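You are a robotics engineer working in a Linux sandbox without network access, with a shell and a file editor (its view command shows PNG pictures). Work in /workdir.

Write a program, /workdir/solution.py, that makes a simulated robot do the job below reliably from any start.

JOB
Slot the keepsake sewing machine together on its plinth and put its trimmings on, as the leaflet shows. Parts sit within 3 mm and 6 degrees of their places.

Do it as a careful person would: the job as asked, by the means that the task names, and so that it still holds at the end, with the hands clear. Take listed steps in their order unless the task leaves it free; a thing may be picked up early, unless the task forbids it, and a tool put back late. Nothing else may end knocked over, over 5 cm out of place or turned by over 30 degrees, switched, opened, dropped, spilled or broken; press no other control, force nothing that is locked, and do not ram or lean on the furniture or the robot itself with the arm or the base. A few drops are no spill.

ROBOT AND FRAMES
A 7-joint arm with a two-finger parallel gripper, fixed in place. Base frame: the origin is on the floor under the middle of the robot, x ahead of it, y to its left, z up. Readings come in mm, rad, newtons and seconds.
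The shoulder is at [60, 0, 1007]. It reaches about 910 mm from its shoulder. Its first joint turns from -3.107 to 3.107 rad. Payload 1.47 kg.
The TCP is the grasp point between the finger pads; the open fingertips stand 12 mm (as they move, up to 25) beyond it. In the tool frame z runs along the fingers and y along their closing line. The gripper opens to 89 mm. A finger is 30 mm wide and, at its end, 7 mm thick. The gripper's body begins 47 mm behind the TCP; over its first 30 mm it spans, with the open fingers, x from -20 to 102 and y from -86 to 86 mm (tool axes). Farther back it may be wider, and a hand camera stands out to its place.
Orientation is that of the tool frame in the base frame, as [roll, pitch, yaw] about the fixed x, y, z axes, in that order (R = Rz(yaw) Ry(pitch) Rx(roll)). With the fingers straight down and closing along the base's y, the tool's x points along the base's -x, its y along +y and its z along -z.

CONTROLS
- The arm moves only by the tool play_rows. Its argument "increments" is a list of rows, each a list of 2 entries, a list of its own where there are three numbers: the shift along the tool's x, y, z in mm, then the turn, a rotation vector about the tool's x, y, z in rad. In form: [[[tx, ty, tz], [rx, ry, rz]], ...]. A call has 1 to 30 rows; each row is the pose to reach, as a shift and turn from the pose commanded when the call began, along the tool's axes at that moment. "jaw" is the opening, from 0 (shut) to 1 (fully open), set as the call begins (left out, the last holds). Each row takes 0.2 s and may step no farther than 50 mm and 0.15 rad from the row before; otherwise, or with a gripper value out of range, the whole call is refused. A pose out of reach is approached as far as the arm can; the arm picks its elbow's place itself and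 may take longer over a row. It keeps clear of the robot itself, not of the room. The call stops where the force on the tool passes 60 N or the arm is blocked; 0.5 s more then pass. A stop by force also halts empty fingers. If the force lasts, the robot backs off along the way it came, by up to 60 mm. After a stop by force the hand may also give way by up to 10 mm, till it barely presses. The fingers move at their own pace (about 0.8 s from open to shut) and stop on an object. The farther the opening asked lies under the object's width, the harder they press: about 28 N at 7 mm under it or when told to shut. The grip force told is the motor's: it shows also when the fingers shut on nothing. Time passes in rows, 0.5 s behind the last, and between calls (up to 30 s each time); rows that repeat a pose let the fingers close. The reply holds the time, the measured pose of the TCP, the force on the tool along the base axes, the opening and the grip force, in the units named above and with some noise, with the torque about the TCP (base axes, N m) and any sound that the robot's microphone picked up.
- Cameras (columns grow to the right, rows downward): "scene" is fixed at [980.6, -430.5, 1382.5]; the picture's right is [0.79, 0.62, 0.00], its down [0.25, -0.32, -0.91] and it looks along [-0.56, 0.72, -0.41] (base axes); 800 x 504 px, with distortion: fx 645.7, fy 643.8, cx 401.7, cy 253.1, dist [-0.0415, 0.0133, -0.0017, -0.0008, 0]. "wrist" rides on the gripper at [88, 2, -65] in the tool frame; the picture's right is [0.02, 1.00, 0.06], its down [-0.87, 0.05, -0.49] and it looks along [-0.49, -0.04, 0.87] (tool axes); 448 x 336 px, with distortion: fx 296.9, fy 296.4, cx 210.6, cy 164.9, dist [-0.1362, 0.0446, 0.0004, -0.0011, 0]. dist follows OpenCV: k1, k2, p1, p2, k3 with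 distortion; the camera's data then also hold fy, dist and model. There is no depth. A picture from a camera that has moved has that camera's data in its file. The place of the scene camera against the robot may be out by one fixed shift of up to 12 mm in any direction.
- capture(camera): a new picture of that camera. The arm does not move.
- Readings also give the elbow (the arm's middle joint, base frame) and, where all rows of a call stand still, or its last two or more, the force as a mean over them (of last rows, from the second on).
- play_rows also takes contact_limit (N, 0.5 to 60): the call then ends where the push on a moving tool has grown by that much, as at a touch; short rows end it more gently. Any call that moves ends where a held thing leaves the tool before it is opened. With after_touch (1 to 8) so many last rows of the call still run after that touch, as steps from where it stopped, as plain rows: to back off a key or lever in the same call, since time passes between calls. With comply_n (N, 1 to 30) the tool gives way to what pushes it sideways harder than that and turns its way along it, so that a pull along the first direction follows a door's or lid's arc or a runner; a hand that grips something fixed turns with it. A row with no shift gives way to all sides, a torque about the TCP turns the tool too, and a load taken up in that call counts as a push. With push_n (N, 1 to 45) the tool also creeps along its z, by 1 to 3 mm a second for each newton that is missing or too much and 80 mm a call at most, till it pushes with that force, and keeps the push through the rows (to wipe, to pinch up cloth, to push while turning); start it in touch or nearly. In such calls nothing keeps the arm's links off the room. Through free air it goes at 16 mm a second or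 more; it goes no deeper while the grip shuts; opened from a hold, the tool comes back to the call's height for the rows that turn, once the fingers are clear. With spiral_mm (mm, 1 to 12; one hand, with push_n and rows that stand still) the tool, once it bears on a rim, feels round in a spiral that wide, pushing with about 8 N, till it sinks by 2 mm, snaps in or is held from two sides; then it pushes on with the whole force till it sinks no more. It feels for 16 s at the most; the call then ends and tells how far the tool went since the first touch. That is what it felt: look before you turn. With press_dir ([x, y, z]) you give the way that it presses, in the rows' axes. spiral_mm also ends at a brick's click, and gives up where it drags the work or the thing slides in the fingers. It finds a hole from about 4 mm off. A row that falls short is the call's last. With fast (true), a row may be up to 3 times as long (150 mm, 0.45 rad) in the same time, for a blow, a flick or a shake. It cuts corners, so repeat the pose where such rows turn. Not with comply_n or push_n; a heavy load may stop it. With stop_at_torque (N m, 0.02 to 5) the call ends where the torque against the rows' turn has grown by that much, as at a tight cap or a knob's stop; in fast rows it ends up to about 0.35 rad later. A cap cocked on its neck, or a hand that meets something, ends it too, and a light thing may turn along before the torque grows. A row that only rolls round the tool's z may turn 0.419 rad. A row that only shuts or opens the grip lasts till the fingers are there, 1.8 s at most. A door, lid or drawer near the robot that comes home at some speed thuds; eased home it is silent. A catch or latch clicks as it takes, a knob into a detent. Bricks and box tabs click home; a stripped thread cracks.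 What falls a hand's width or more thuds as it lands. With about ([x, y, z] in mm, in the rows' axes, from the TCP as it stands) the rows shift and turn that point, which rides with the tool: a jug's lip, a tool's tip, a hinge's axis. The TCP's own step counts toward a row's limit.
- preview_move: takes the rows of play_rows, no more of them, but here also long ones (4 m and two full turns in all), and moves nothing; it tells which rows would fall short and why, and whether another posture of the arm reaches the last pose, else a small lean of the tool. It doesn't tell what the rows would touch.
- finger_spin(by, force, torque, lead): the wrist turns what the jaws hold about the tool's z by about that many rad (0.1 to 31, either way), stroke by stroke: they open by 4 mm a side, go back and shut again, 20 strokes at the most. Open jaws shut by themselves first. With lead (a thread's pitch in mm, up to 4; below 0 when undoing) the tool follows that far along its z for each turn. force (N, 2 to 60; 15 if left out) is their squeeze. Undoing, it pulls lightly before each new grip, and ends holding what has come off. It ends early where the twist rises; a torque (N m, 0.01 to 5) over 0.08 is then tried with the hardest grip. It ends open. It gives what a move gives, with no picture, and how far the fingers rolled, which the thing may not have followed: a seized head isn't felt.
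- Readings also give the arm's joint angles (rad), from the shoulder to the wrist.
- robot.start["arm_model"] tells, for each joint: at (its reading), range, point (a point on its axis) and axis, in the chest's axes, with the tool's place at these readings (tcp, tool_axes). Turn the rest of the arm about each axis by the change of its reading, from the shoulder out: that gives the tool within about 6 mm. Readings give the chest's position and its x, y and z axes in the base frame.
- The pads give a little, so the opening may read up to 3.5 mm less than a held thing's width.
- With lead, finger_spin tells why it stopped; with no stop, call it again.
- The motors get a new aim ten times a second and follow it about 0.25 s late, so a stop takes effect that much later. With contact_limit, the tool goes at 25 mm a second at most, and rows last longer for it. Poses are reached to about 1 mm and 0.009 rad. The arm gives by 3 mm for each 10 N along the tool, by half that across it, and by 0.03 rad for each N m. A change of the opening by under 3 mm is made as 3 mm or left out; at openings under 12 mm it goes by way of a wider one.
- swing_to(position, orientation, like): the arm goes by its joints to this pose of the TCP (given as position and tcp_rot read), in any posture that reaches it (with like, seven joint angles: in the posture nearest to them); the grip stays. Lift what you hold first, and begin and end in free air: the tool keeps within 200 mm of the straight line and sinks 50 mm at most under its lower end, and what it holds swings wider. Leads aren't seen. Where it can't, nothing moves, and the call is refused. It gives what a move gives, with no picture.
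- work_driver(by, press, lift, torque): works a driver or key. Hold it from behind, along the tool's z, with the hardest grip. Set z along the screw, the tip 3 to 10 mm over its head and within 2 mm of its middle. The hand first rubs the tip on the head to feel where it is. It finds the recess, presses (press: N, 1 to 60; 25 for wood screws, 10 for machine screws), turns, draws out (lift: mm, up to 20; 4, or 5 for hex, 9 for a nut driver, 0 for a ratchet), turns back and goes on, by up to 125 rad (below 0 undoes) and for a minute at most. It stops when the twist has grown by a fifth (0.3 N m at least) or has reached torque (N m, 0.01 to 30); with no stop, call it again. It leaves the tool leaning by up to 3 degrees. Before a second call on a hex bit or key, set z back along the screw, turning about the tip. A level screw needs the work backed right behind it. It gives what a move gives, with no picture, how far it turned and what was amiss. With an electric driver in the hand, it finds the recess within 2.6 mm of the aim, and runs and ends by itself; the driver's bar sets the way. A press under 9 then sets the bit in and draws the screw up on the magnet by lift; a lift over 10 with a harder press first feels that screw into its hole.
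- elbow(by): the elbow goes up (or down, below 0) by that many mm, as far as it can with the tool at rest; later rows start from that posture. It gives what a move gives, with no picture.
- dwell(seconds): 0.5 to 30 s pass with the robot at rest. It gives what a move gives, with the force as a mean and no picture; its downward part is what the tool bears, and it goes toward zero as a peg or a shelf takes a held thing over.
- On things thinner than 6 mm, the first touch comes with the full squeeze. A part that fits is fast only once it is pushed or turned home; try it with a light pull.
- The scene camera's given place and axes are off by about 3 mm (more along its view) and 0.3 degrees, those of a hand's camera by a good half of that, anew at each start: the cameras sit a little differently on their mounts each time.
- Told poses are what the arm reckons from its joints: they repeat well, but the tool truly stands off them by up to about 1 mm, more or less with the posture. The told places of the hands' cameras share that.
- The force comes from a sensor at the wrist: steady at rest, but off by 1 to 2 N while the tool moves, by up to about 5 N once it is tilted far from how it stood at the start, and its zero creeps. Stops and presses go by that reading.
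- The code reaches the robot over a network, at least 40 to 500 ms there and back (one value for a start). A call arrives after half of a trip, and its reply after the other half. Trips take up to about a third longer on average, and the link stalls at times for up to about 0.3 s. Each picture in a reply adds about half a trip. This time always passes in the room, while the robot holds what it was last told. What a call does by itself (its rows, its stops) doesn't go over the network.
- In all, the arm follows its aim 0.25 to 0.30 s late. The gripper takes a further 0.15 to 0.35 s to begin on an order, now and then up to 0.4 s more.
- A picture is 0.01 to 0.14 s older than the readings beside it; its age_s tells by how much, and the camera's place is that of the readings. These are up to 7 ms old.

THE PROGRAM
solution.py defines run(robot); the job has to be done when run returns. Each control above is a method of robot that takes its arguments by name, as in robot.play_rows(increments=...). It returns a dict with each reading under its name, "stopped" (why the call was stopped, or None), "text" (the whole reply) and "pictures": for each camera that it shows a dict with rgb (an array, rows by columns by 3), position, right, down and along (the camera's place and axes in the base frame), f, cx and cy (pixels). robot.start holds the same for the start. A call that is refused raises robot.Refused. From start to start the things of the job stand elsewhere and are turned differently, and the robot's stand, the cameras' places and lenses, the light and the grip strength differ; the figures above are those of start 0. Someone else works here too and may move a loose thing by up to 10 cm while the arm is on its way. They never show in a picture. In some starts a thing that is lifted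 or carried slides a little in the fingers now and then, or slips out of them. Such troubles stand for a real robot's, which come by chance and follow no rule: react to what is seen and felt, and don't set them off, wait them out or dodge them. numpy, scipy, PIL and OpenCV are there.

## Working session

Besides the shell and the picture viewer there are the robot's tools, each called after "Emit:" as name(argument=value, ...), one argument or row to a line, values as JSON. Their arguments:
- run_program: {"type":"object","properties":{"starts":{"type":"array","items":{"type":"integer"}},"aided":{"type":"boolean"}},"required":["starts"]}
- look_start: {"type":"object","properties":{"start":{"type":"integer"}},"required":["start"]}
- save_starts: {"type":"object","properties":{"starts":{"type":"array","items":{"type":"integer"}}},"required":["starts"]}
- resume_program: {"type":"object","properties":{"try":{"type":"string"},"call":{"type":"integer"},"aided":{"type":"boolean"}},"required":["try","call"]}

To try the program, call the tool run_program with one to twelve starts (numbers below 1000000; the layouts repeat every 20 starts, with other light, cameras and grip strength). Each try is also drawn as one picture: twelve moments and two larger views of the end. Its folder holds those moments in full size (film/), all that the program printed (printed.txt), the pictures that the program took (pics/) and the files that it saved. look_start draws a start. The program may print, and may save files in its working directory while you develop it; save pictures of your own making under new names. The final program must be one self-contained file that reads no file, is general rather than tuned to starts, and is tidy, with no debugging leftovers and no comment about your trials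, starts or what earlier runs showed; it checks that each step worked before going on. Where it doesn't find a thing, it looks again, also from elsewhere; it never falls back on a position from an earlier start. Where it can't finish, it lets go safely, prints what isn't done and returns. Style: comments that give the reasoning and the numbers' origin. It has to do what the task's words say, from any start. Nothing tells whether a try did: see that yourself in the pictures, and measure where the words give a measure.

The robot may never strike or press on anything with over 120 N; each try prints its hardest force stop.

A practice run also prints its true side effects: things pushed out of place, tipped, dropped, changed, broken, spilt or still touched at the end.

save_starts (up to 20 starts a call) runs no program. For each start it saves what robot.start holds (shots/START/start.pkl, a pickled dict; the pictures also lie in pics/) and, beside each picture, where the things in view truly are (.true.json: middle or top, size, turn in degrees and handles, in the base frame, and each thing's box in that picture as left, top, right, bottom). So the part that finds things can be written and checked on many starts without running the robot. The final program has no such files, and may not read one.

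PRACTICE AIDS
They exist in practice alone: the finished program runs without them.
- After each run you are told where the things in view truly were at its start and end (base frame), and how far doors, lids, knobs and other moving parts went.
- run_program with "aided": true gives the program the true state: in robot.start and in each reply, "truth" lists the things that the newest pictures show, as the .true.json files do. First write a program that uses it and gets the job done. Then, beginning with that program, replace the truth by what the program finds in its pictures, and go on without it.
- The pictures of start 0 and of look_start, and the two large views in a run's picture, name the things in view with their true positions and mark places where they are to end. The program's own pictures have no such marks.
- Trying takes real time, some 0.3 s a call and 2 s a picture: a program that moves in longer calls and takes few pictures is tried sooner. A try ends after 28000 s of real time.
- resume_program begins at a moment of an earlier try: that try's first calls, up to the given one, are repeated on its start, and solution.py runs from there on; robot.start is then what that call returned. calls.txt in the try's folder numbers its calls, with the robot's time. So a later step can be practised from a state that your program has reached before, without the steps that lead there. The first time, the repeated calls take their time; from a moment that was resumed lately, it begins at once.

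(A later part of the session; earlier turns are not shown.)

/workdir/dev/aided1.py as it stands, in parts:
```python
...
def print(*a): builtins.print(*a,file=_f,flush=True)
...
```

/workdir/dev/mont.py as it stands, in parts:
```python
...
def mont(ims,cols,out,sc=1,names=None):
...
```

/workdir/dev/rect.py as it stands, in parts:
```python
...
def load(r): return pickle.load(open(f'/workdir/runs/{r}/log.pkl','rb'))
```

```bash
cd /workdir && ls . src dev runs && cat src/10_geometry.py
```

```text
.:
dbg.txt
dev
pics
runs
shots
solution.py
src
start0

dev:
aided1.py
base0.py
mont.py
rect.py
sum1.py

runs:
002_start9
003_start11
004_start11
005_start1
005_start11
006_start31
007_start2
008_start20
008_start21
008_start24
008_start29
009_start23
009_start25
009_start26
009_start27
009_start28
009_start30
009_start31
009_start32
009_start33
009_start34
009_start37
009_start41

src:
10_geometry.py
20_kit.py
30_arm.py
"""Assemble the keepsake sewing machine in the order of its leaflet.

The kit is modelled from measured outlines.  Its parts are found by matching
those models to the camera pictures, grips are chosen by their clearance, and
each part is pressed home by feel and then looked at.  Lengths are in mm,
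angles in rad, forces in N; poses are 4 x 4 matrices in the base frame.
"""
import itertools
from functools import lru_cache

import cv2
import numpy as np
from scipy import ndimage
from scipy.spatial.transform import Rotation

# ---------------------------------------------------------------------- poses

UP = np.array([0.0, 0.0, 1.0])
inv = np.linalg.inv
norm = np.linalg.norm


def pose(shift=(0, 0, 0), turn=(0, 0, 0)):
    """Pose from a shift and a rotation vector."""
    result = np.eye(4)
    result[:3, :3] = Rotation.from_rotvec(turn).as_matrix()
    result[:3, 3] = shift
    return result


def upright(x=0.0, y=0.0, z=0.0, yaw=0.0):
    return pose((x, y, z), (0, 0, yaw))


def raised(place, height):
    return upright(z=height) @ place


def apply(place, points):
    return np.asarray(points, float) @ place[:3, :3].T + place[:3, 3]


def turn_of(place):
    return Rotation.from_matrix(place[:3, :3]).as_rotvec()


def yaw_of(place):
    """Heading of the x axis; taken with the y axis so that a pitch leaves it alone."""
    x_axis = np.cross(place[:3, 1], UP) * np.sign(place[2, 2] or 1) + 1e-3 * place[:3, 0]
    return np.arctan2(x_axis[1], x_axis[0])


def tilt_of(place):
    return np.arccos(np.clip(place[2, 2], -1, 1))


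def wrap(angle):
    return (angle + np.pi) % (2 * np.pi) - np.pi


def unit(vectors):
    return vectors / np.maximum(norm(vectors, axis=-1, keepdims=True), 1e-9)


FINGERS_DOWN = pose(turn=(np.pi, 0, 0))
ON_EDGE = pose(turn=(np.pi / 2, 0, 0))     # stands an (x, y) outline up in the x-z plane
HALF_TURN = upright(yaw=np.pi)


def hand_pose(point, yaw, lean=0.0):
    """Fingers down with the camera towards `yaw`; `lean` > 0 tips the hand to the camera's side."""
    return upright(*point, yaw) @ pose(turn=(0, lean, 0)) @ FINGERS_DOWN


# --------------------------------------------------------------------- solids

def outline(*corners):
    """Polygon from (x, y) corners; (x, y, r) rounds a right-angled corner."""
    points = []
    for i, corner in enumerate(corners):
        here = np.array(corner[:2], float)
        if len(corner) == 2:
            points.append(here)
            continue
        back, on = (unit(np.array(corners[k % len(corners)][:2]) - here) for k in (i - 1, i + 1))
        for a in np.linspace(0, np.pi / 2, 6):
            points.append(here + corner[2] * (back * (1 - np.sin(a)) + on * (1 - np.cos(a))))
    return np.array([p for p, q in zip(points, points[1:] + points[:1]) if norm(p - q) > 1e-6])


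def rectangle(x0, x1, y0, y1, *radius):
    return outline((x0, y0, *radius), (x1, y0, *radius), (x1, y1, *radius), (x0, y1, *radius))


def arc(x, y, radius, start=0.0, end=2 * np.pi * 31 / 32):
    angles = np.linspace(start, end, 32)
    return np.c_[x + radius * np.cos(angles), y + radius * np.sin(angles)]


def walk(polygon, spacing):
    """Evenly spaced points round a closed polygon, and its direction at each."""
    steps = np.roll(polygon, -1, axis=0) - polygon
    ends = np.cumsum(norm(steps, axis=1))
    count = max(6, int(ends[-1] / spacing))
    way = (np.arange(count) + 0.5) * ends[-1] / count
    i = np.searchsorted(ends, way)
    along = unit(steps[i])
    return polygon[i] + steps[i] - along * (ends[i] - way)[:, None], along


class Region:
    """Signed distance to a polygon with holes, from a table."""

    def __init__(self, polygon, holes=()):
        size = np.ptp(polygon, axis=0).max()
        self.cell = max(0.1, size / 600)
        self.low = polygon.min(axis=0) - 12
        shape = ((polygon.max(axis=0) + 12 - self.low) / self.cell).astype(int)
        mask = np.zeros(shape[::-1], np.uint8)
        for value, ring in [(1, polygon)] + [(0, hole) for hole in holes]:
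            cv2.fillPoly(mask, [np.rint((ring - self.low) / self.cell).astype(np.int32)], value)
        outside, inside = (cv2.distanceTransform(m, cv2.DIST_L2, 5) for m in (1 - mask, mask))
        self.table = (outside - inside + mask) * self.cell
        self.last = shape - 1

    def distance(self, x, y):
        i, j = (x - self.low[0]) / self.cell, (y - self.low[1]) / self.cell
        ci, cj = np.clip(i, 0, self.last[0]), np.clip(j, 0, self.last[1])
        near = self.table[(cj + 0.5).astype(int), (ci + 0.5).astype(int)]
        beyond = np.hypot(i - ci, j - cj) * self.cell
        return np.where(beyond > 0, np.sqrt(near ** 2 + beyond * (beyond + 24)), near)


class Slab:
    """An anticlockwise outline of some thickness, with holes and painted marks.

    Edges come as (points, directions, colour on the left, colour on the right) as
    seen from outside; a colour of None stands for whatever lies behind.
    """

    def __init__(self, polygon, thickness, place, face=None, rim=None, holes=(), marks=()):
        self.polygon, self.half, self.place = polygon, thickness / 2, place
        self.face, self.rim, self.holes, self.marks = face, rim or face, holes, marks
        self.region = Region(polygon, holes)
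        low, high = polygon.min(axis=0), polygon.max(axis=0)
        self.corners = np.array(list(itertools.product(*zip(low, high), (-self.half, self.half))))

    def distance(self, points):
        flat = self.region.distance(points[..., 0], points[..., 1])
        deep = np.abs(points[..., 2]) - self.half
        return np.where((flat > 0) & (deep > 0), np.hypot(flat, deep), np.maximum(flat, deep))

    def edges(self, eye, spacing):
        near = np.sign(eye[2]) or 1.0

        def on_face(points, along, side):
            return np.c_[points, np.full(len(points), side * self.half)], np.c_[near * along, np.zeros(len(points))]

        points, along = walk(self.polygon, spacing)
        rim_seen = np.sum((eye[:2] - points) * along[:, ::-1] * (1, -1), axis=1) > 0
        yield *on_face(points[~rim_seen], along[~rim_seen], near), self.face if abs(eye[2]) > self.half else self.rim, None
        yield *on_face(points[rim_seen], along[rim_seen], near), self.face, self.rim
        yield *on_face(points[rim_seen], along[rim_seen], -near), self.rim, None
        if abs(eye[2]) > 0.15 * norm(eye):       # marks blur away at a grazing view
            for ring, inner, outer in [(hole, "dark", self.face) for hole in self.holes] + list(self.marks):
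                yield *on_face(*walk(ring, spacing), near), inner, outer

    def skin(self, spacing):
        """Points all over the surface."""
        rim = np.vstack([walk(self.polygon, spacing)[0], self.polygon])
        levels = np.linspace(-self.half, self.half, int(2 * self.half / spacing) + 2)
        axes = [np.arange(a + spacing / 2, b, spacing) for a, b in zip(self.polygon.min(axis=0), self.polygon.max(axis=0))]
        face = np.array(list(itertools.product(*axes)))
        face = face[self.region.distance(*face.T) < 0]
        return np.vstack([np.c_[rim, np.full(len(rim), z)] for z in levels]
                         + [np.c_[face, np.full(len(face), z)] for z in levels[[0, -1]]])


class Turned:
    """A solid of revolution; the profile runs upward as (radius, height, colour of the band above)."""

    def __init__(self, profile, x=0.0, y=0.0):
        self.profile = np.array([row[:2] for row in profile], float)
        self.colours = [row[2] for row in profile[:-1]]
        self.place = upright(x, y)
        self.region = Region(np.vstack([self.profile, self.profile[::-1] * (-1, 1)]))
        radius, heights = self.profile[:, 0].max(), self.profile[:, 1]
        self.corners = np.array(list(itertools.product((-radius, radius), (-radius, radius), (heights.min(), heights.max()))))

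    def distance(self, points):
        return self.region.distance(np.hypot(points[..., 0], points[..., 1]), points[..., 2])


class Body:
    """A thing made of solids, with its pose (None while unknown) and the scale of its model."""

    def __init__(self, name, solids, place=None, scale=1.0):
        self.name, self.solids, self.pose, self.scale = name, solids, place, scale
        corners = np.vstack([apply(solid.place, solid.corners) for solid in solids])
        self.low, self.high = corners.min(axis=0), corners.max(axis=0)

    def at(self, place):
        return Body(self.name, self.solids, place, self.scale)

    def point(self, model_points):
        return apply(self.pose, self.scale * np.asarray(model_points, float))

    def frame(self, x, y, z, yaw=0.0):
        return self.pose @ upright(x * self.scale, y * self.scale, z * self.scale, yaw)

    @property
    def middle(self):
        return self.point((self.low + self.high) / 2)

    @property
    def radius(self):
        return self.scale * norm(self.high - self.low) / 2

    def distance(self, points):
        local = apply(inv(self.pose), points) / self.scale
        return self.scale * np.min([solid.distance(apply(inv(solid.place), local)) for solid in self.solids], axis=0)
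```

```bash
cd /workdir && cat src/20_kit.py src/30_arm.py
```

```text
# -------------------------------------------------------------------- the kit
# Outlines measured in rectified close-up pictures, for a plinth of 170 x 100.  The whole kit
# shares one scale, which is measured on the plinth.  A part's origin lies where it bears on its seat.

PLATE = 4.0           # thickness of all the flat parts
BOARD = 16.0          # thickness of the plinth and of the parts stand
SLOT = 2.2            # half the width of a slot or notch


def notch(x, mouth, end):
    """Corners of a notch with its 2 x 4 lead-in, in anticlockwise order of the plate's outline."""
    way = np.sign(end - mouth)
    half = [(SLOT + 2, mouth), (SLOT, mouth + 4 * way), (SLOT, end)]
    return [(x - way * dx, z) for dx, z in half] + [(x + way * dx, z) for dx, z in half[::-1]]


def tab(x0, x1):
    return [(x0, 0), (x0, -9.5), (x0 + 1.5, -11), (x1 - 1.5, -11), (x1, -9.5), (x1, 0)]


def slot(x, y, length):
    return rectangle(x - length / 2 - 0.2, x + length / 2 + 0.2, y - SLOT, y + SLOT)


def peg(radius, foot, shoulder, tip_radius, top, x, y):
    return Turned([(radius, foot, "walnut"), (radius, shoulder, "walnut"), (tip_radius, top, "walnut"), (0, top)], x, y)


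def spool(thread):
    return [Turned([(9, 0, "wood"), (9, 2, "wood"), (8.6, 2, thread), (8.6, 20, "wood"), (9, 20, "wood"),
                    (9, 22, "wood"), (2.9, 22, "dark"), (0, 22)])]


PLINTH = [
    Slab(rectangle(-85, 85, -50, 50), BOARD, upright(z=-BOARD / 2), "wood",
         holes=[slot(x, y, length) for x, length in ((-40, 20), (35, 34)) for y in (2, 26)] + [slot(0, -33, 28)]),
    peg(6.5, 0, 6, 2.7, 12, 60, -28), peg(2.5, 0, 7, 1, 9, -60, -28)]
SIDE = [Slab(
    outline((-62, 0), *tab(-50, -30), *tab(18, 52), (62, 0), (62, 12, 3), (56, 12, 3), (56, 56, 5), (76, 56, 4),
            (76, 76, 4), *notch(67, 76, 66), (56, 76, 3), (56, 82, 3), (34, 82), (34, 86), (32, 88), (12, 88), (10, 86),
            (10, 82), (-29.5, 82), (-32.5, 84), *notch(-46, 84, 72), (-60, 84, 3), (-60, 38, 3), (-48, 38), (-48, 21),
            (-54, 21), (-54, 17), (-44, 17), (-44, 38), (-32, 38, 3), (-32, 56, 4), (22, 56, 5), (22, 12, 5), (-62, 12, 3)),
    PLATE, ON_EDGE, "teal", "cream",
    marks=[(arc(39, 35.6, 9), "gold", "teal"), (arc(39, 35.6, 7), "teal", "gold"), (arc(39, 35.6, 3.1), "gold", "teal"),
           (rectangle(-27, 24, 62.5, 75, 6.25), "gold", "teal"), (rectangle(-25.2, 22.2, 64.3, 73.2, 4.45), "teal", "gold")])]
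HEAD_PLATE = [Slab(
    outline((-23, -14), *notch(-12, -14, 0), *notch(12, -14, 0), (23, -14), (23, 28, 12), (-23, 28, 12)),
    PLATE, ON_EDGE, "pink", "cream")]
WHEEL = [Slab(
    outline(*notch(-12, -18, 0)[1:], *notch(12, -18, 0)[:-1], *arc(0, 4, 26, -0.93, np.pi + 0.93)),
    PLATE, ON_EDGE, "black", "cream",
    marks=[(arc(0, 4, 23), "gold", "black"), (arc(0, 4, 20.5), "black", "gold")])]
SIGN = [Slab(
    outline((-27, 0, 8), *tab(-14, 14), (27, 0, 8), (27, 30, 8), (-27, 30, 8)), PLATE, ON_EDGE, "red", "cream")]
DECK = [
    Slab(rectangle(-27, 27, -23, 23), PLATE, upright(z=PLATE / 2), "cream", holes=[slot(0, -12, 24), slot(0, 12, 24)]),
    peg(2, 4, 19.5, 0.7, 22, -15, 0), peg(2, 4, 19.5, 0.7, 22, 15, 0)]
THIMBLE = [Turned([(9, 0, "silver"), (9, 1.5, "silver"), (8.4, 2, "silver"), (7.4, 18, "silver"), (5.7, 21, "silver"), (0, 21)])]
PINCUSHION = [Turned([(15, 0, "wood"), (15, 10, "pink"), (16, 14, "pink"), (15, 19, "pink"), (11.5, 23.5, "pink"),
                      (6, 26, "pink"), (0, 26.5)])]
STAND = [Slab(rectangle(-80, 80, -100, 100), BOARD, upright(z=-BOARD / 2), "grey")]
REST = [Slab(rectangle(-40, 40, -8.3, 8.3), 13, upright(), "grey")]

# The leaflet's steps 2 to 7 (step 1 is the plinth itself): name, model, seat on the plinth as
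# (x, y, z, yaw), and how far above its seat the part first meets its slot, notch or pin.
STEPS = [
    ("rear side", SIDE, (0, 26, 0, 0), 11),
    ("front side", SIDE, (0, 2, 0, 0), 11),
    ("head plate", HEAD_PLATE, (-46, 14, 72, np.pi / 2), 26),
    ("hand wheel", WHEEL, (67, 14, 66, np.pi / 2), 28),
    ("spool deck", DECK, (22, 14, 82, 0), 6),
    ("yellow spool", spool("yellow"), (7, 14, 86, 0), 18),
    ("purple spool", spool("purple"), (37, 14, 86, 0), 18),
    ("thimble", THIMBLE, (60, -28, 0, 0), 12),
    ("pincushion", PINCUSHION, (-60, -28, 0, 0), 9),
    ("heart sign", SIGN, (0, -33, 0, 0), 11),
]


# ------------------------------------------------------------ the arm and hand

WIDEST = 89.0
ACROSS = pose(turn=Rotation.from_matrix([[0, 0, 1], [1, 0, 0], [0, 1, 0]]).as_rotvec())   # outline in the y-z plane
STILL = [[0, 0, 0], [0, 0, 0]]


class Setback(Exception):
    """A step did not work out; the text says how."""


def fingertip(gap):
    """How far the tips stand beyond the TCP: they swing on 55 mm links, from 12 (open) to 25."""
    return 12 + np.sqrt(55 ** 2 - (gap / 2 - 9) ** 2) - 42


class Arm:
    """The robot's moves, its reach and the shape of its hand."""

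    def __init__(self, robot):
        self.robot, self.state = robot, robot.start
        self.model = robot.start["arm_model"]
        self.chest = np.array(robot.start["chest position"])
        self.shoulder = self.chest + self.model["point"][0]
        self.mount = inv(self.pose) @ camera_pose(robot.start["pictures"]["wrist"])

    @property
    def pose(self):
        return pose(self.state["position"], Rotation.from_euler("xyz", self.state["tcp_rot"]).as_rotvec())

    @property
    def gap(self):
        return self.state["finger_gap"]

    @lru_cache(maxsize=None)
    def hand(self, gap):
        """The hand in the tool frame, as traced in the scene camera's pictures."""
        half, tip = gap / 2, fingertip(gap)
        knuckle = np.array([52 + 0.78 * half, -41 - 0.55 * half])
        links = outline((half + 1, tip - 38), (min(half + 1, 15), -47), (45, -85), knuckle - (0, 9), knuckle, (half + 17, tip - 38))
        camera = apply(self.mount, (0, 0, -15))
        solids = [Slab(outline((-20, -47), (-38, -150), (-38, -300), (38, -300), (38, -150), (30, -47)), 100, ON_EDGE),
                  Slab(rectangle(-57, -30, -120, -80), 32, ON_EDGE),
                  Slab(rectangle(-15, 15, -15, 15), 30, self.mount @ upright(z=-15)),
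                  Slab(outline((35, -116), (35, -128), camera[::2] - (0, 6), camera[::2] + (0, 6)), 14, ON_EDGE)]
        for side in (np.eye(4), HALF_TURN):
            pad = outline((-15, tip - 38), (15, tip - 38), (15, tip, 4), (-15, tip, 4))
            solids += [Slab(pad, 7, side @ upright(y=half + 3.5) @ ON_EDGE),
                       Slab(rectangle(-10, 10, tip - 38, tip - 9), 6, side @ upright(y=half + 10) @ ON_EDGE),
                       Slab(links, 30, side @ ACROSS)]
        return Body("hand", solids, np.eye(4))

    @lru_cache(maxsize=None)
    def skin(self, gap):
        solids = self.hand(gap).solids
        return np.vstack([apply(solid.place, solid.skin(7 if solid is solids[0] else 4)) for solid in solids])

    def joints_for(self, target):
        """Joint angles that reach the pose with the elbow on top, or None."""
        points, axes = np.array(self.model["point"]) + self.chest, np.array(self.model["axis"])
        tool = pose(self.chest + self.model["tcp"], Rotation.from_matrix(np.array(self.model["tool_axes"]).T).as_rotvec())
        bearing = self.bearing(target[:3, 3])
        angles = np.array([bearing, 0.3, 0, 1.8, 0, 1.0, wrap(bearing - yaw_of(target))])
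        for _ in range(30):
            moved, lines = np.eye(4), []
            for point, axis, change in zip(points, axes, angles - self.model["at"]):
                lines.append((apply(moved, point), moved[:3, :3] @ axis))
                moved = moved @ pose(point, axis * change) @ pose(-point)
            reached = moved @ tool
            error = np.r_[target[:3, 3] - reached[:3, 3], 300 * turn_of(target @ inv(reached))]
            if norm(error) < 1:
                angles[6] = wrap(angles[6])
                return angles
            jacobian = np.array([np.r_[np.cross(axis, reached[:3, 3] - point), 300 * axis] for point, axis in lines]).T
            jacobian[:, 2] = 0
            step = np.linalg.solve(jacobian.T @ jacobian + 100 * np.eye(7), jacobian.T @ error)
            angles += step * min(1, 0.4 / np.abs(step).max())
        return None

    def strain(self, target):
        """0 for an easy pose; grows near the ends of the elbow and last joint and near a straight wrist."""
        angles = self.joints_for(target)
        if angles is None:
            return np.inf
        excess = np.array([abs(angles[6]) - 2.8, 0.35 - angles[5], angles[3] - 2.8, 0.75 - angles[3], abs(angles[4]) - 1.2])
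        return float(np.maximum(excess, 0) @ (4, 10, 10, 10, 3))

    def bearing(self, point):
        return np.arctan2(point[1] - self.shoulder[1], point[0] - self.shoulder[0])

    def winding(self, target):
        """The turn about the vertical that leads to the target without running the last joint into its stop."""
        turn = wrap(yaw_of(target) - yaw_of(self.pose))
        angles = self.joints_for(target)
        if angles is None:
            return turn
        expected = self.state["joint angles"][6] + self.bearing(target[:3, 3]) - self.bearing(self.pose[:3, 3]) - turn
        expected += wrap(angles[6] - expected)
        # The joint ends at 3.05, and a swing of the elbow adds a little.
        return turn if abs(expected) < 3.17 else turn + expected - angles[6]

    @staticmethod
    def course(start, target, step, turn=None):
        """Evenly spaced poses that end at the target."""
        if turn is None:
            turn = wrap(yaw_of(target) - yaw_of(start))
        rest = turn_of(inv(upright(yaw=turn) @ start) @ target)
        shift = target[:3, 3] - start[:3, 3]
        count = int(max(norm(shift) / step, (abs(turn) + norm(rest)) / 0.13)) + 1
        poses = []
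        for share in np.arange(1, count + 1) / count:
            poses.append(upright(yaw=turn * share) @ start @ pose(turn=rest * share))
            poses[-1][:3, 3] = start[:3, 3] + shift * share
        return poses

    def play(self, rows, **options):
        self.state = self.robot.play_rows(increments=rows, **options)
        return self.state["stopped"]

    def follow(self, poses, **options):
        """Go through the poses; returns why the robot stopped short, or None.

        Rows are reckoned from the measured pose, so each move takes out the lag that the last one left.
        """
        for first in range(0, len(poses), 22):       # 22 rows turn by less than half a turn
            steps = [inv(self.pose) @ p for p in poses[first:first + 22]]
            if norm(turn_of(steps[0])) > 0.149 or norm(steps[0][:3, 3]) > 49:
                return "the arm fell short"
            if stopped := self.play([[s[:3, 3].tolist(), turn_of(s).tolist()] for s in steps], **options):
                return stopped
        return None

    def move(self, target, step=40.0, **options):
        return self.follow(self.course(self.pose, target, step), **options)

    def set_gap(self, gap):
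        self.play([STILL], jaw=float(np.clip(gap / WIDEST, 0, 1)))


def camera_pose(picture):
    axes = np.array([picture["right"], picture["down"], picture["along"]]).T
    return pose(picture["position"], Rotation.from_matrix(axes).as_rotvec())
```

```bash
cd /workdir && cat dev/aided1.py dev/mont.py dev/rect.py dev/sum1.py
```

```text
import pickle,time,builtins
_f=open('dbg.txt','w')
def print(*a): builtins.print(*a,file=_f,flush=True)
def truth_bodies(rep):
    T=rep['truth']; g=lambda n:[t for t in T if n in t['name']]
    return g
def tb(t,name,solids,s,flip=0):
    b=Body(name,solids,None,s); b.pose=upright(*t['centre'],np.radians(t['yaw'])+flip)@pose(-(b.low+b.high)/2*s); return b
def room(arm,H,gap,obst,table,cap=4):
    P0=arm.skin(int(round(gap))); w=np.clip((fingertip(gap)-P0[:,2])/30,1,2.5); P=apply(H,P0)
    best=min(cap,((P[:,2]-table)/w).min())
    for b in obst:
        m=norm(P-b.middle,axis=1)<b.radius+cap*2.5
        if m.any(): best=min(best,(b.distance(P[m])/w[m]).min())
    return best
def grips(b):
    s=b.scale; n=b.name
    def G(x,z,yaw,lean,width): return hand_pose((x*s*np.cos(0),0,z*s),yaw,lean)@upright(z=-fingertip(width))
    if 'side' in n:
        for yaw in (0,np.pi):
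            for x in (14,0,28): yield G(x,62,yaw,0,4),4,13,abs(x-14)/30
    elif n in('head plate','hand wheel'):
        for yaw in (0,np.pi): yield G(0,15 if n=='head plate' else 19,yaw,0,4),4,16,0
    elif n=='heart sign':
        for yaw in (np.pi/2,-np.pi/2):
            for lean in (0,-.15,.15,-.3,.3): yield G(0,9,yaw,lean,54*s),54*s,54*s+8,abs(lean)
    elif n=='spool deck':
        for yaw in (np.pi/2,-np.pi/2): yield G(0,7,yaw,0,34*s),34*s,34*s+10,0
    else:
        w={'thimble':16,'pincushion':32}.get(n,18)*s
        for lean in (0,-.2,.2,-.4,.4,-.6,.6): yield G(0,6+11*abs(np.sin(lean)),0,lean,w),w,w+10,2*abs(lean)
def run(robot):
    log=[('start',robot.start)]
    try: run2(robot,log)
    finally: pickle.dump(log,open('log.pkl','wb'))
def run2(robot,log):
    arm=Arm(robot)
    def far(T): return arm.follow(arm.course(arm.pose,T,40,arm.winding(T)))
    def cap(name,cam='wrist'):
        c=robot.capture(camera=cam); log.append((name,{**arm.state,**c})); return truth_bodies(c)
    def st(tag): print('  ',tag,(arm.state['stopped'] or '')[:90].replace('the force on the tool changed by as much as was asked','touch'),np.round(arm.pose[:3,3],1),arm.state['ft_force'],arm.state['torque'],arm.gap,arm.state['gripper_force'],[l for l in arm.state['text'].split('\n') if not l.startswith('stopped') and l.split(':')[0] not in ('time_s','position','tcp_rot','ft_force','torque','finger_gap','gripper_force','joint angles','elbow','chest position','chest axes',"joints allow a turn about the tool's z of")])
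    g=truth_bodies(robot.start)
    s=(g('plinth')[0]['size'][0]+g('plinth')[0]['size'][1]+g('machine side')[0]['size'][0]+g('machine side')[0]['size'][2])/(270+138+99)
    c=np.array(g('plinth')[0]['centre'])
    far(hand_pose([c[0]*.9,c[1]*.9,1080],arm.bearing(c)+2.4)); g2=cap('over')
    g0=g; g=lambda n:g0(n) or g2(n)
    plinth=tb(g('plinth')[0],'plinth',PLINTH,s); table=plinth.pose[2,3]-16*s
    keys={'rear side':('machine side',0),'front side':('machine side',1),'yellow spool':('yellow mini',0),'purple spool':('purple mini',0)}
    parts={}
    for n,m,_,_ in STEPS:
        k,i=keys.get(n,(n,0)); parts[n]=tb(g(k)[i],n,m,s)
    fixed=[plinth,tb(g('parts stand')[0],'stand',STAND,s)]
    if g('keepsake'):
        L=g('keepsake')[0]; w,d,h=L['size']
        fixed.append(tb(L,'leaflet',[Slab(outline((0,0),(d,0),(d,h),(h*.445,h)),w,ACROSS)],1))
    else: print('no leaflet')
    def travel(T,extra=0):
        z=table+165+extra
        if arm.pose[2,3]<z-5 and arm.move(raised(arm.pose,z-arm.pose[2,3])): st('UP')
        if far(raised(T,max(0,z-T[2,3]))): st('OVER')
        if T[2,3]<z and arm.move(T): st('DOWN')
    def aim(c,yaw,d,lean=0):
        H=hand_pose((0,0,0),yaw,lean); H[:3,3]=c-apply(H@arm.mount,(0,-.08*d,d)); return H
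    S=fixed[1].middle; c=plinth.middle; right=unit(np.cross(c-arm.shoulder,UP))
    for k,q in enumerate([S,c,c+right*200]):
        far(aim(q,arm.bearing(q)+2.6,400)); cap('over%d'%k)
    cap('scene0','scene')
    for k,(dy,lean) in enumerate([(2.6,0),(1.3,-.2),(-1.3,0),(-2.6,-.3)]):
        H=aim(c,arm.bearing(c)+dy,235,lean); print('cal',room(arm,H,89,fixed+list(parts.values()),table,30),H[2,3]-table)
        H[2,3]=max(H[2,3],table+140)
        if far(H): st('CAL')
        cap('cal%d'%k)
    def lost(n):
        k=keys.get(n,(n,0))[0]; arm.move(raised(arm.pose,max(0,table+230-arm.pose[2,3])),jaw=1)
        ts=cap(n+' lostS','scene')(k)+cap(n+' lost0')(k)
        ts=sorted(ts,key=lambda t:-t['tilt'])
        if not ts: print('   LOST unseen'); return
        print('   LOST at',ts[0]['centre'],ts[0]['tilt'],ts[0]['foot_top_z'][0]-table)
        q=np.array(ts[0]['centre'])
        if q[2]<table-20: return
        for j,dy in enumerate([2.5,1.0,-2.0]):
            H=aim(q,arm.bearing(q)+dy,240); H[2,3]=max(H[2,3],table+165); far(H); cap(n+' lost%d'%(j+1))
    for n,m,seat,entry in STEPS[:7]+[STEPS[9]]+STEPS[7:9]:
        b=parts[n]; obst=fixed+[p for p in parts.values() if p is not b]; t0=time.time()
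        rnd=isinstance(m[0],Turned); spins=np.arange(24)*np.pi/12 if rnd else [0]
        best=None
        for G,width,opening,cost in grips(b):
            def rate(places,lift):
                out=[]
                for p in places:
                    H=p@G; r=room(arm,H,opening,obst,table-1)
                    if r>0: r=min([r]+[room(arm,raised(H,lift)@upright(z=-d),opening,obst,table) for d in (0,20,45,70)])
                    out.append((r-(arm.strain(H) if r>0 else 0),len(out),p))
                return max(out)
            a=rate([b.pose@upright(yaw=k) for k in spins],0)
            c=rate([plinth.frame(*seat)@upright(yaw=k) for k in (spins if rnd or 'side' in n else (0,np.pi))],entry+6)
            sc=min(a[0],c[0])-cost
            if best is None or sc>best[0]: best=(sc,a[2]@G,inv(plinth.frame(*seat))@c[2],G,width,opening,a[0],c[0])
            if sc>3.5: break
        sc,H,spin,G,width,opening=best[:6]
        print(n,'score',np.round([sc,*best[6:]],1),'G',np.round(G[:3,3]),'lean',round(np.pi-tilt_of(H),2),round(time.time()-t0,1))
        if sc<-1.1 or (n in ('head plate','hand wheel','spool deck') and max(norm(parts[k].pose[:3,3]-plinth.pose[:3,3]) for k in ('rear side','front side'))>50) or (n.endswith('spool') and parts['spool deck'].pose[2,3]<table+60): continue
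        side=np.sign(H[:3,1]@(arm.shoulder-H[:3,3]))*50
        V=H@upright(0,side,-80); V=raised(V,max(0,table+140-V[2,3]))
        travel(V); gg=cap(n+' look')
        ts=sorted(gg(keys.get(n,(n,0))[0]),key=lambda t:norm(t['centre']-b.middle))
        if not ts or norm(ts[0]['centre']-b.middle)>3:
            print('   MOVED',b.middle,ts)
            if not ts: continue
            H=tb(ts[0],n,m,s).pose@inv(b.pose)@H if not rnd else pose(ts[0]['centre']-b.middle)@H; b.pose=tb(ts[0],n,m,s).pose
        if ts[0]['tilt']>4: print('   TILTED'); arm.move(H@upright(z=-40)); cap(n+' pre'); continue
        arm.move(raised(H@upright(z=-60),max(0,V[2,3]-H[2,3]-60)),jaw=(opening+12)/89);arm.move(H@upright(z=-40)); gg=cap(n+' pre')
        ts=sorted(gg(keys.get(n,(n,0))[0]),key=lambda t:norm(t['centre']-b.middle))
        if not ts or norm(ts[0]['centre']-b.middle)>3: print('   MOVED2',b.middle,ts)
        arm.set_gap(opening)
        if arm.move(H,4,contact_limit=6): st('PICK')
        arm.set_gap(0); st('grip'); held=inv(arm.pose)@H@inv(G)
        if width<5:
            held=held.copy(); y=held[:3,1]; tgt=np.array([0,np.sign(y[1]),0]); c0=np.array([0,0,18.])
            held=pose(c0,np.cross(y,tgt))@pose(-c0)@held
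        held[1,3]=0
        print('   t',arm.state['time_s'])
        if arm.move(raised(arm.pose,20),5): st('LIFT')
        def inhand(tag):
            gg=cap(n+tag); k=keys.get(n,(n,0))[0]; exp=b.at(arm.pose@held).middle
            ts=sorted(gg(k),key=lambda t:norm(t['centre']-exp))
            if ts: print('  ',tag,'off',np.round(arm.pose[:3,:3].T@(ts[0]['centre']-exp),1),'tilt',ts[0]['tilt'],'yaw',round(np.degrees(wrap(2*(np.radians(ts[0]['yaw'])-yaw_of(arm.pose@held))))/2,1))
            else: print('   not seen')
            if gg('plinth'):
                p=tb(gg('plinth')[0],'plinth',PLINTH,s).pose
                if np.abs(p-plinth.pose).max()>1e-3: print('   plinth moved',np.round(p[:3,3]-plinth.pose[:3,3],1),round(yaw_of(p)-yaw_of(plinth.pose),3))
                plinth.pose=p
        F=plinth.frame(*seat)@spin@inv(held); inhand(' lift')
        travel(raised(F,entry+10)@upright(z=-40),75 if 'side' in n else 20); arm.move(raised(F,entry+10),10); inhand(' hover')
        if width<5: cap(n+' hoverS','scene')
        if arm.gap<width-4 or arm.gap<2: print('   LOST'); lost(n); continue
        F=plinth.frame(*seat)@spin@inv(held)
        arm.move(raised(F,entry+3),3)
        arm.move(raised(F,-2),2,contact_limit=4); st('down left %.1f'%(arm.pose[2,3]-F[2,3]))
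        if arm.pose[2,3]-F[2,3]>1.5:
            arm.move(raised(F,-3),1.5,contact_limit=12); st('down2 left %.1f'%(arm.pose[2,3]-F[2,3]))
        if arm.pose[2,3]-F[2,3]>2.5:
            arm.play([STILL]*3,push_n=12,spiral_mm=3,press_dir=(arm.pose[:3,:3].T@-UP).tolist()); st('spiral left %.1f'%(arm.pose[2,3]-F[2,3]))
        arm.set_gap(max(13,width+7)); arm.move(arm.pose@upright(z=-40),8)
        b.pose=plinth.frame(*seat)
        gg=cap(n+' done'); ts=sorted(gg(keys.get(n,(n,0))[0]),key=lambda t:norm(t['centre']-b.middle))
        if gg('plinth'): plinth.pose=tb(gg('plinth')[0],'plinth',PLINTH,s).pose;b.pose=plinth.frame(*seat)
        if ts: print('   RESULT',np.round(plinth.pose[:3,:3].T@(ts[0]['centre']-b.middle),1),ts[0]['tilt'])
        arm.move(arm.pose@upright(z=-50))
    travel(aim(plinth.middle+[0,0,50],arm.bearing(plinth.middle)+2.6,290)); cap('end'); cap('endS','scene')
import sys,pickle,cv2,numpy as np
def mont(ims,cols,out,sc=1,names=None):
    ims=[cv2.resize(i,None,fx=sc,fy=sc,interpolation=cv2.INTER_CUBIC) if sc!=1 else i.copy() for i in ims]
    h=max(i.shape[0] for i in ims);w=max(i.shape[1] for i in ims)
    rows=(len(ims)+cols-1)//cols
    M=np.zeros((rows*h,cols*w,3),np.uint8)
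    for k,i in enumerate(ims):
        i=np.ascontiguousarray(i)
        if names: cv2.putText(i,str(names[k]),(3,14),0,0.5,(255,255,0),1)
        M[k//cols*h:k//cols*h+i.shape[0],k%cols*w:k%cols*w+i.shape[1]]=i
    cv2.imwrite(out,M[:,:,::-1])
if __name__=='__main__':
    log=pickle.load(open(sys.argv[1]+'/log.pkl','rb'))
    idx=eval(sys.argv[2]); 
    mont([list(log[i][1]['pictures'].values())[0]['rgb'] for i in idx],int(sys.argv[3]),'/workdir/pics/m.png',float(sys.argv[4]),[f'{i} {log[i][0]}' for i in idx])
import numpy as np,cv2,pickle
from scipy.spatial.transform import Rotation as Ro
from mont import mont
def proj(pic,P):
    R=Ro.from_matrix(np.array([pic['right'],pic['down'],pic['along']])).as_matrix()
    c=(P-pic['position'])@R.T; x=c[...,0]/c[...,2]; y=c[...,1]/c[...,2]
    k1,k2,p1,p2,k3=pic['dist']; r=x*x+y*y; g=1+k1*r+k2*r*r
    return np.stack([pic['f']*(x*g+2*p1*x*y+p2*(r+2*x*x))+pic['cx'],pic['fy']*(y*g+p1*(r+2*y*y)+2*p2*x*y)+pic['cy']],-1)
def rect(pic,o,ex,ey,xr,yr,s,grid=10,gain=1):
    X,Y=np.meshgrid(np.arange(xr[0],xr[1],1/s),np.arange(yr[1],yr[0],-1/s))
    uv=proj(pic,o+X[...,None]*ex+Y[...,None]*ey).astype(np.float32)
    im=cv2.remap(pic['rgb'],uv[...,0],uv[...,1],cv2.INTER_CUBIC)
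    im=(255*(im/255.)**(1/gain)).astype(np.uint8)
    if grid:
        ov=im.copy()
        for x in range(int(np.ceil(xr[0]/grid))*grid,int(xr[1]),grid):
            u=int(round((x-xr[0])*s)); cv2.line(ov,(u,0),(u,9999),(255,255,255),1)
        for y in range(int(np.ceil(yr[0]/grid))*grid,int(yr[1]),grid):
            v=int(round((yr[1]-y)*s)); cv2.line(ov,(0,v),(9999,v),(255,255,255),1)
        im=cv2.addWeighted(im,.7,ov,.3,0)
        for x in range(int(np.ceil(xr[0]/grid))*grid,int(xr[1]),grid): cv2.putText(im,str(x),(int((x-xr[0])*s)+1,10),0,.35,(255,255,0))
        for y in range(int(np.ceil(yr[0]/grid))*grid,int(yr[1]),grid): cv2.putText(im,str(y),(0,int((yr[1]-y)*s)-1),0,.35,(255,255,0))
    return im
def load(r): return pickle.load(open(f'/workdir/runs/{r}/log.pkl','rb'))
import sys,re,numpy as np
for d in sys.argv[1:]:
    print('==',d); n=''
    for l in open(d+'/dbg.txt'):
        l=l.rstrip()
        if 'score' in l:
            n=l.split(' score')[0]
            if float(re.findall(r'-?\d+\.?\d*',l)[0])<1 and n!='front side': print(l)
        elif ' off ' in l or 'RESULT' in l:
            v=np.array(re.findall(r'-?\d+\.?\d*',l),float)
            if np.abs(v[:3]).max()>1.7 or v[3]>1: print(n,l)
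        elif re.search('MOVED|LOST|TILT|spiral|UP|OVER|DOWN|PICK|LIFT|CAL|not seen|no leaf',l): print(n,l[:230])
```

```bash
cd /workdir && python - <<'E'
import pickle,sys
sys.path.insert(0,'dev')
from mont import mont
ims=[];names=[]
for s in (23,26,28,33):
    log=pickle.load(open(f'runs/009_start{s}/log.pkl','rb'))
    for n,r in log:
        if n in('over0','over1','over2','cal1'):
            ims.append(r['pictures']['wrist']['rgb']);names.append(f'{s} {n}')
mont(ims,4,'pics/m.png',1,names)
print([n for n,r in log])
print(log[3][1]['pictures']['wrist'].keys())
for t in log[0][1]['truth']: print(t)
E
```

```text
['start', 'over', 'over0', 'over1', 'over2', 'scene0', 'cal0', 'cal1', 'cal2', 'cal3', 'rear side look', 'rear side pre', 'rear side lift', 'rear side hover', 'rear side hoverS', 'rear side done', 'front side look', 'front side pre', 'front side lift', 'front side hover', 'front side hoverS', 'front side done', 'head plate look', 'head plate pre', 'head plate lift', 'head plate hover', 'head plate hoverS', 'head plate done', 'hand wheel look', 'hand wheel pre', 'hand wheel lift', 'hand wheel hover', 'hand wheel hoverS', 'hand wheel done', 'spool deck look', 'spool deck pre', 'spool deck lift', 'spool deck hover', 'spool deck done', 'yellow spool look', 'yellow spool pre', 'yellow spool lift', 'yellow spool hover', 'yellow spool done', 'purple spool look', 'purple spool pre', 'purple spool lift', 'purple spool hover', 'purple spool done', 'heart sign look', 'heart sign pre', 'heart sign lift', 'heart sign hover', 'heart sign done', 'thimble look', 'thimble pre', 'thimble lift', 'thimble hover', 'thimble done', 'pincushion look', 'pincushion pre', 'pincushion lift', 'pincushion hover', 'pincushion done', 'end', 'endS']
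dict_keys(['position', 'right', 'down', 'along', 'f', 'cx', 'cy', 'fy', 'dist', 'model', 'age_s', 'rgb'])
{'name': 'slotted plinth', 'centre': [412.0, 223.0, 763.0], 'size': [167.0, 98.0, 28.0], 'yaw': 42.0, 'tilt': 0, 'foot_top_z': [750.0, 777.0]}
{'name': 'machine side', 'centre': [243.0, 475.0, 803.0], 'size': [136.0, 4.0, 97.0], 'yaw': -42.0, 'tilt': 0, 'foot_top_z': [755.0, 852.0]}
{'name': 'machine side', 'centre': [210.0, 438.0, 803.0], 'size': [136.0, 4.0, 97.0], 'yaw': -42.0, 'tilt': 0, 'foot_top_z': [755.0, 852.0]}
{'name': 'pink head plate', 'centre': [138.0, 433.0, 774.0], 'size': [45.0, 4.0, 41.0], 'yaw': 138.0, 'tilt': 0, 'foot_top_z': [754.0, 795.0]}
{'name': 'hand wheel', 'centre': [201.0, 376.0, 777.0], 'size': [51.0, 4.0, 47.0], 'yaw': 138.0, 'tilt': 0, 'foot_top_z': [754.0, 801.0]}
{'name': 'heart sign', 'centre': [135.0, 366.0, 775.0], 'size': [53.0, 4.0, 40.0], 'yaw': 138.0, 'tilt': 0, 'foot_top_z': [755.0, 795.0]}
{'name': 'spool deck', 'centre': [543.0, 151.0, 761.0], 'size': [53.0, 45.0, 22.0], 'yaw': 5.0, 'tilt': 0, 'foot_top_z': [750.0, 771.0]}
{'name': 'yellow miniature spool', 'centre': [451.0, 117.0, 761.0], 'size': [18.0, 18.0, 22.0], 'yaw': 56.0, 'tilt': 0, 'foot_top_z': [750.0, 771.0]}
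{'name': 'purple miniature spool', 'centre': [458.0, 63.0, 761.0], 'size': [18.0, 18.0, 22.0], 'yaw': -42.0, 'tilt': 0, 'foot_top_z': [750.0, 771.0]}
{'name': 'pink pincushion', 'centre': [311.0, 384.0, 763.0], 'size': [31.0, 31.0, 26.0], 'yaw': 146.0, 'tilt': 0, 'foot_top_z': [750.0, 776.0]}
{'name': 'silver thimble', 'centre': [399.0, 355.0, 760.0], 'size': [18.0, 18.0, 21.0], 'yaw': -27.0, 'tilt': 0, 'foot_top_z': [750.0, 770.0]}
{'name': 'keepsake leaflet', 'centre': [492.0, 477.0, 885.0], 'size': [395.0, 137.0, 270.0], 'yaw': -41.0, 'tilt': 0, 'foot_top_z': [750.0, 1020.0]}
{'name': 'grey parts stand', 'centre': [187.0, 422.0, 758.0], 'size': [157.0, 197.0, 16.0], 'yaw': -42.0, 'tilt': 0, 'foot_top_z': [750.0, 765.0]}
{'name': 'grey rest', 'centre': [608.0, 232.0, 756.0], 'size': [81.0, 17.0, 12.0], 'yaw': 16.0, 'tilt': 0, 'foot_top_z': [750.0, 762.0]}
```

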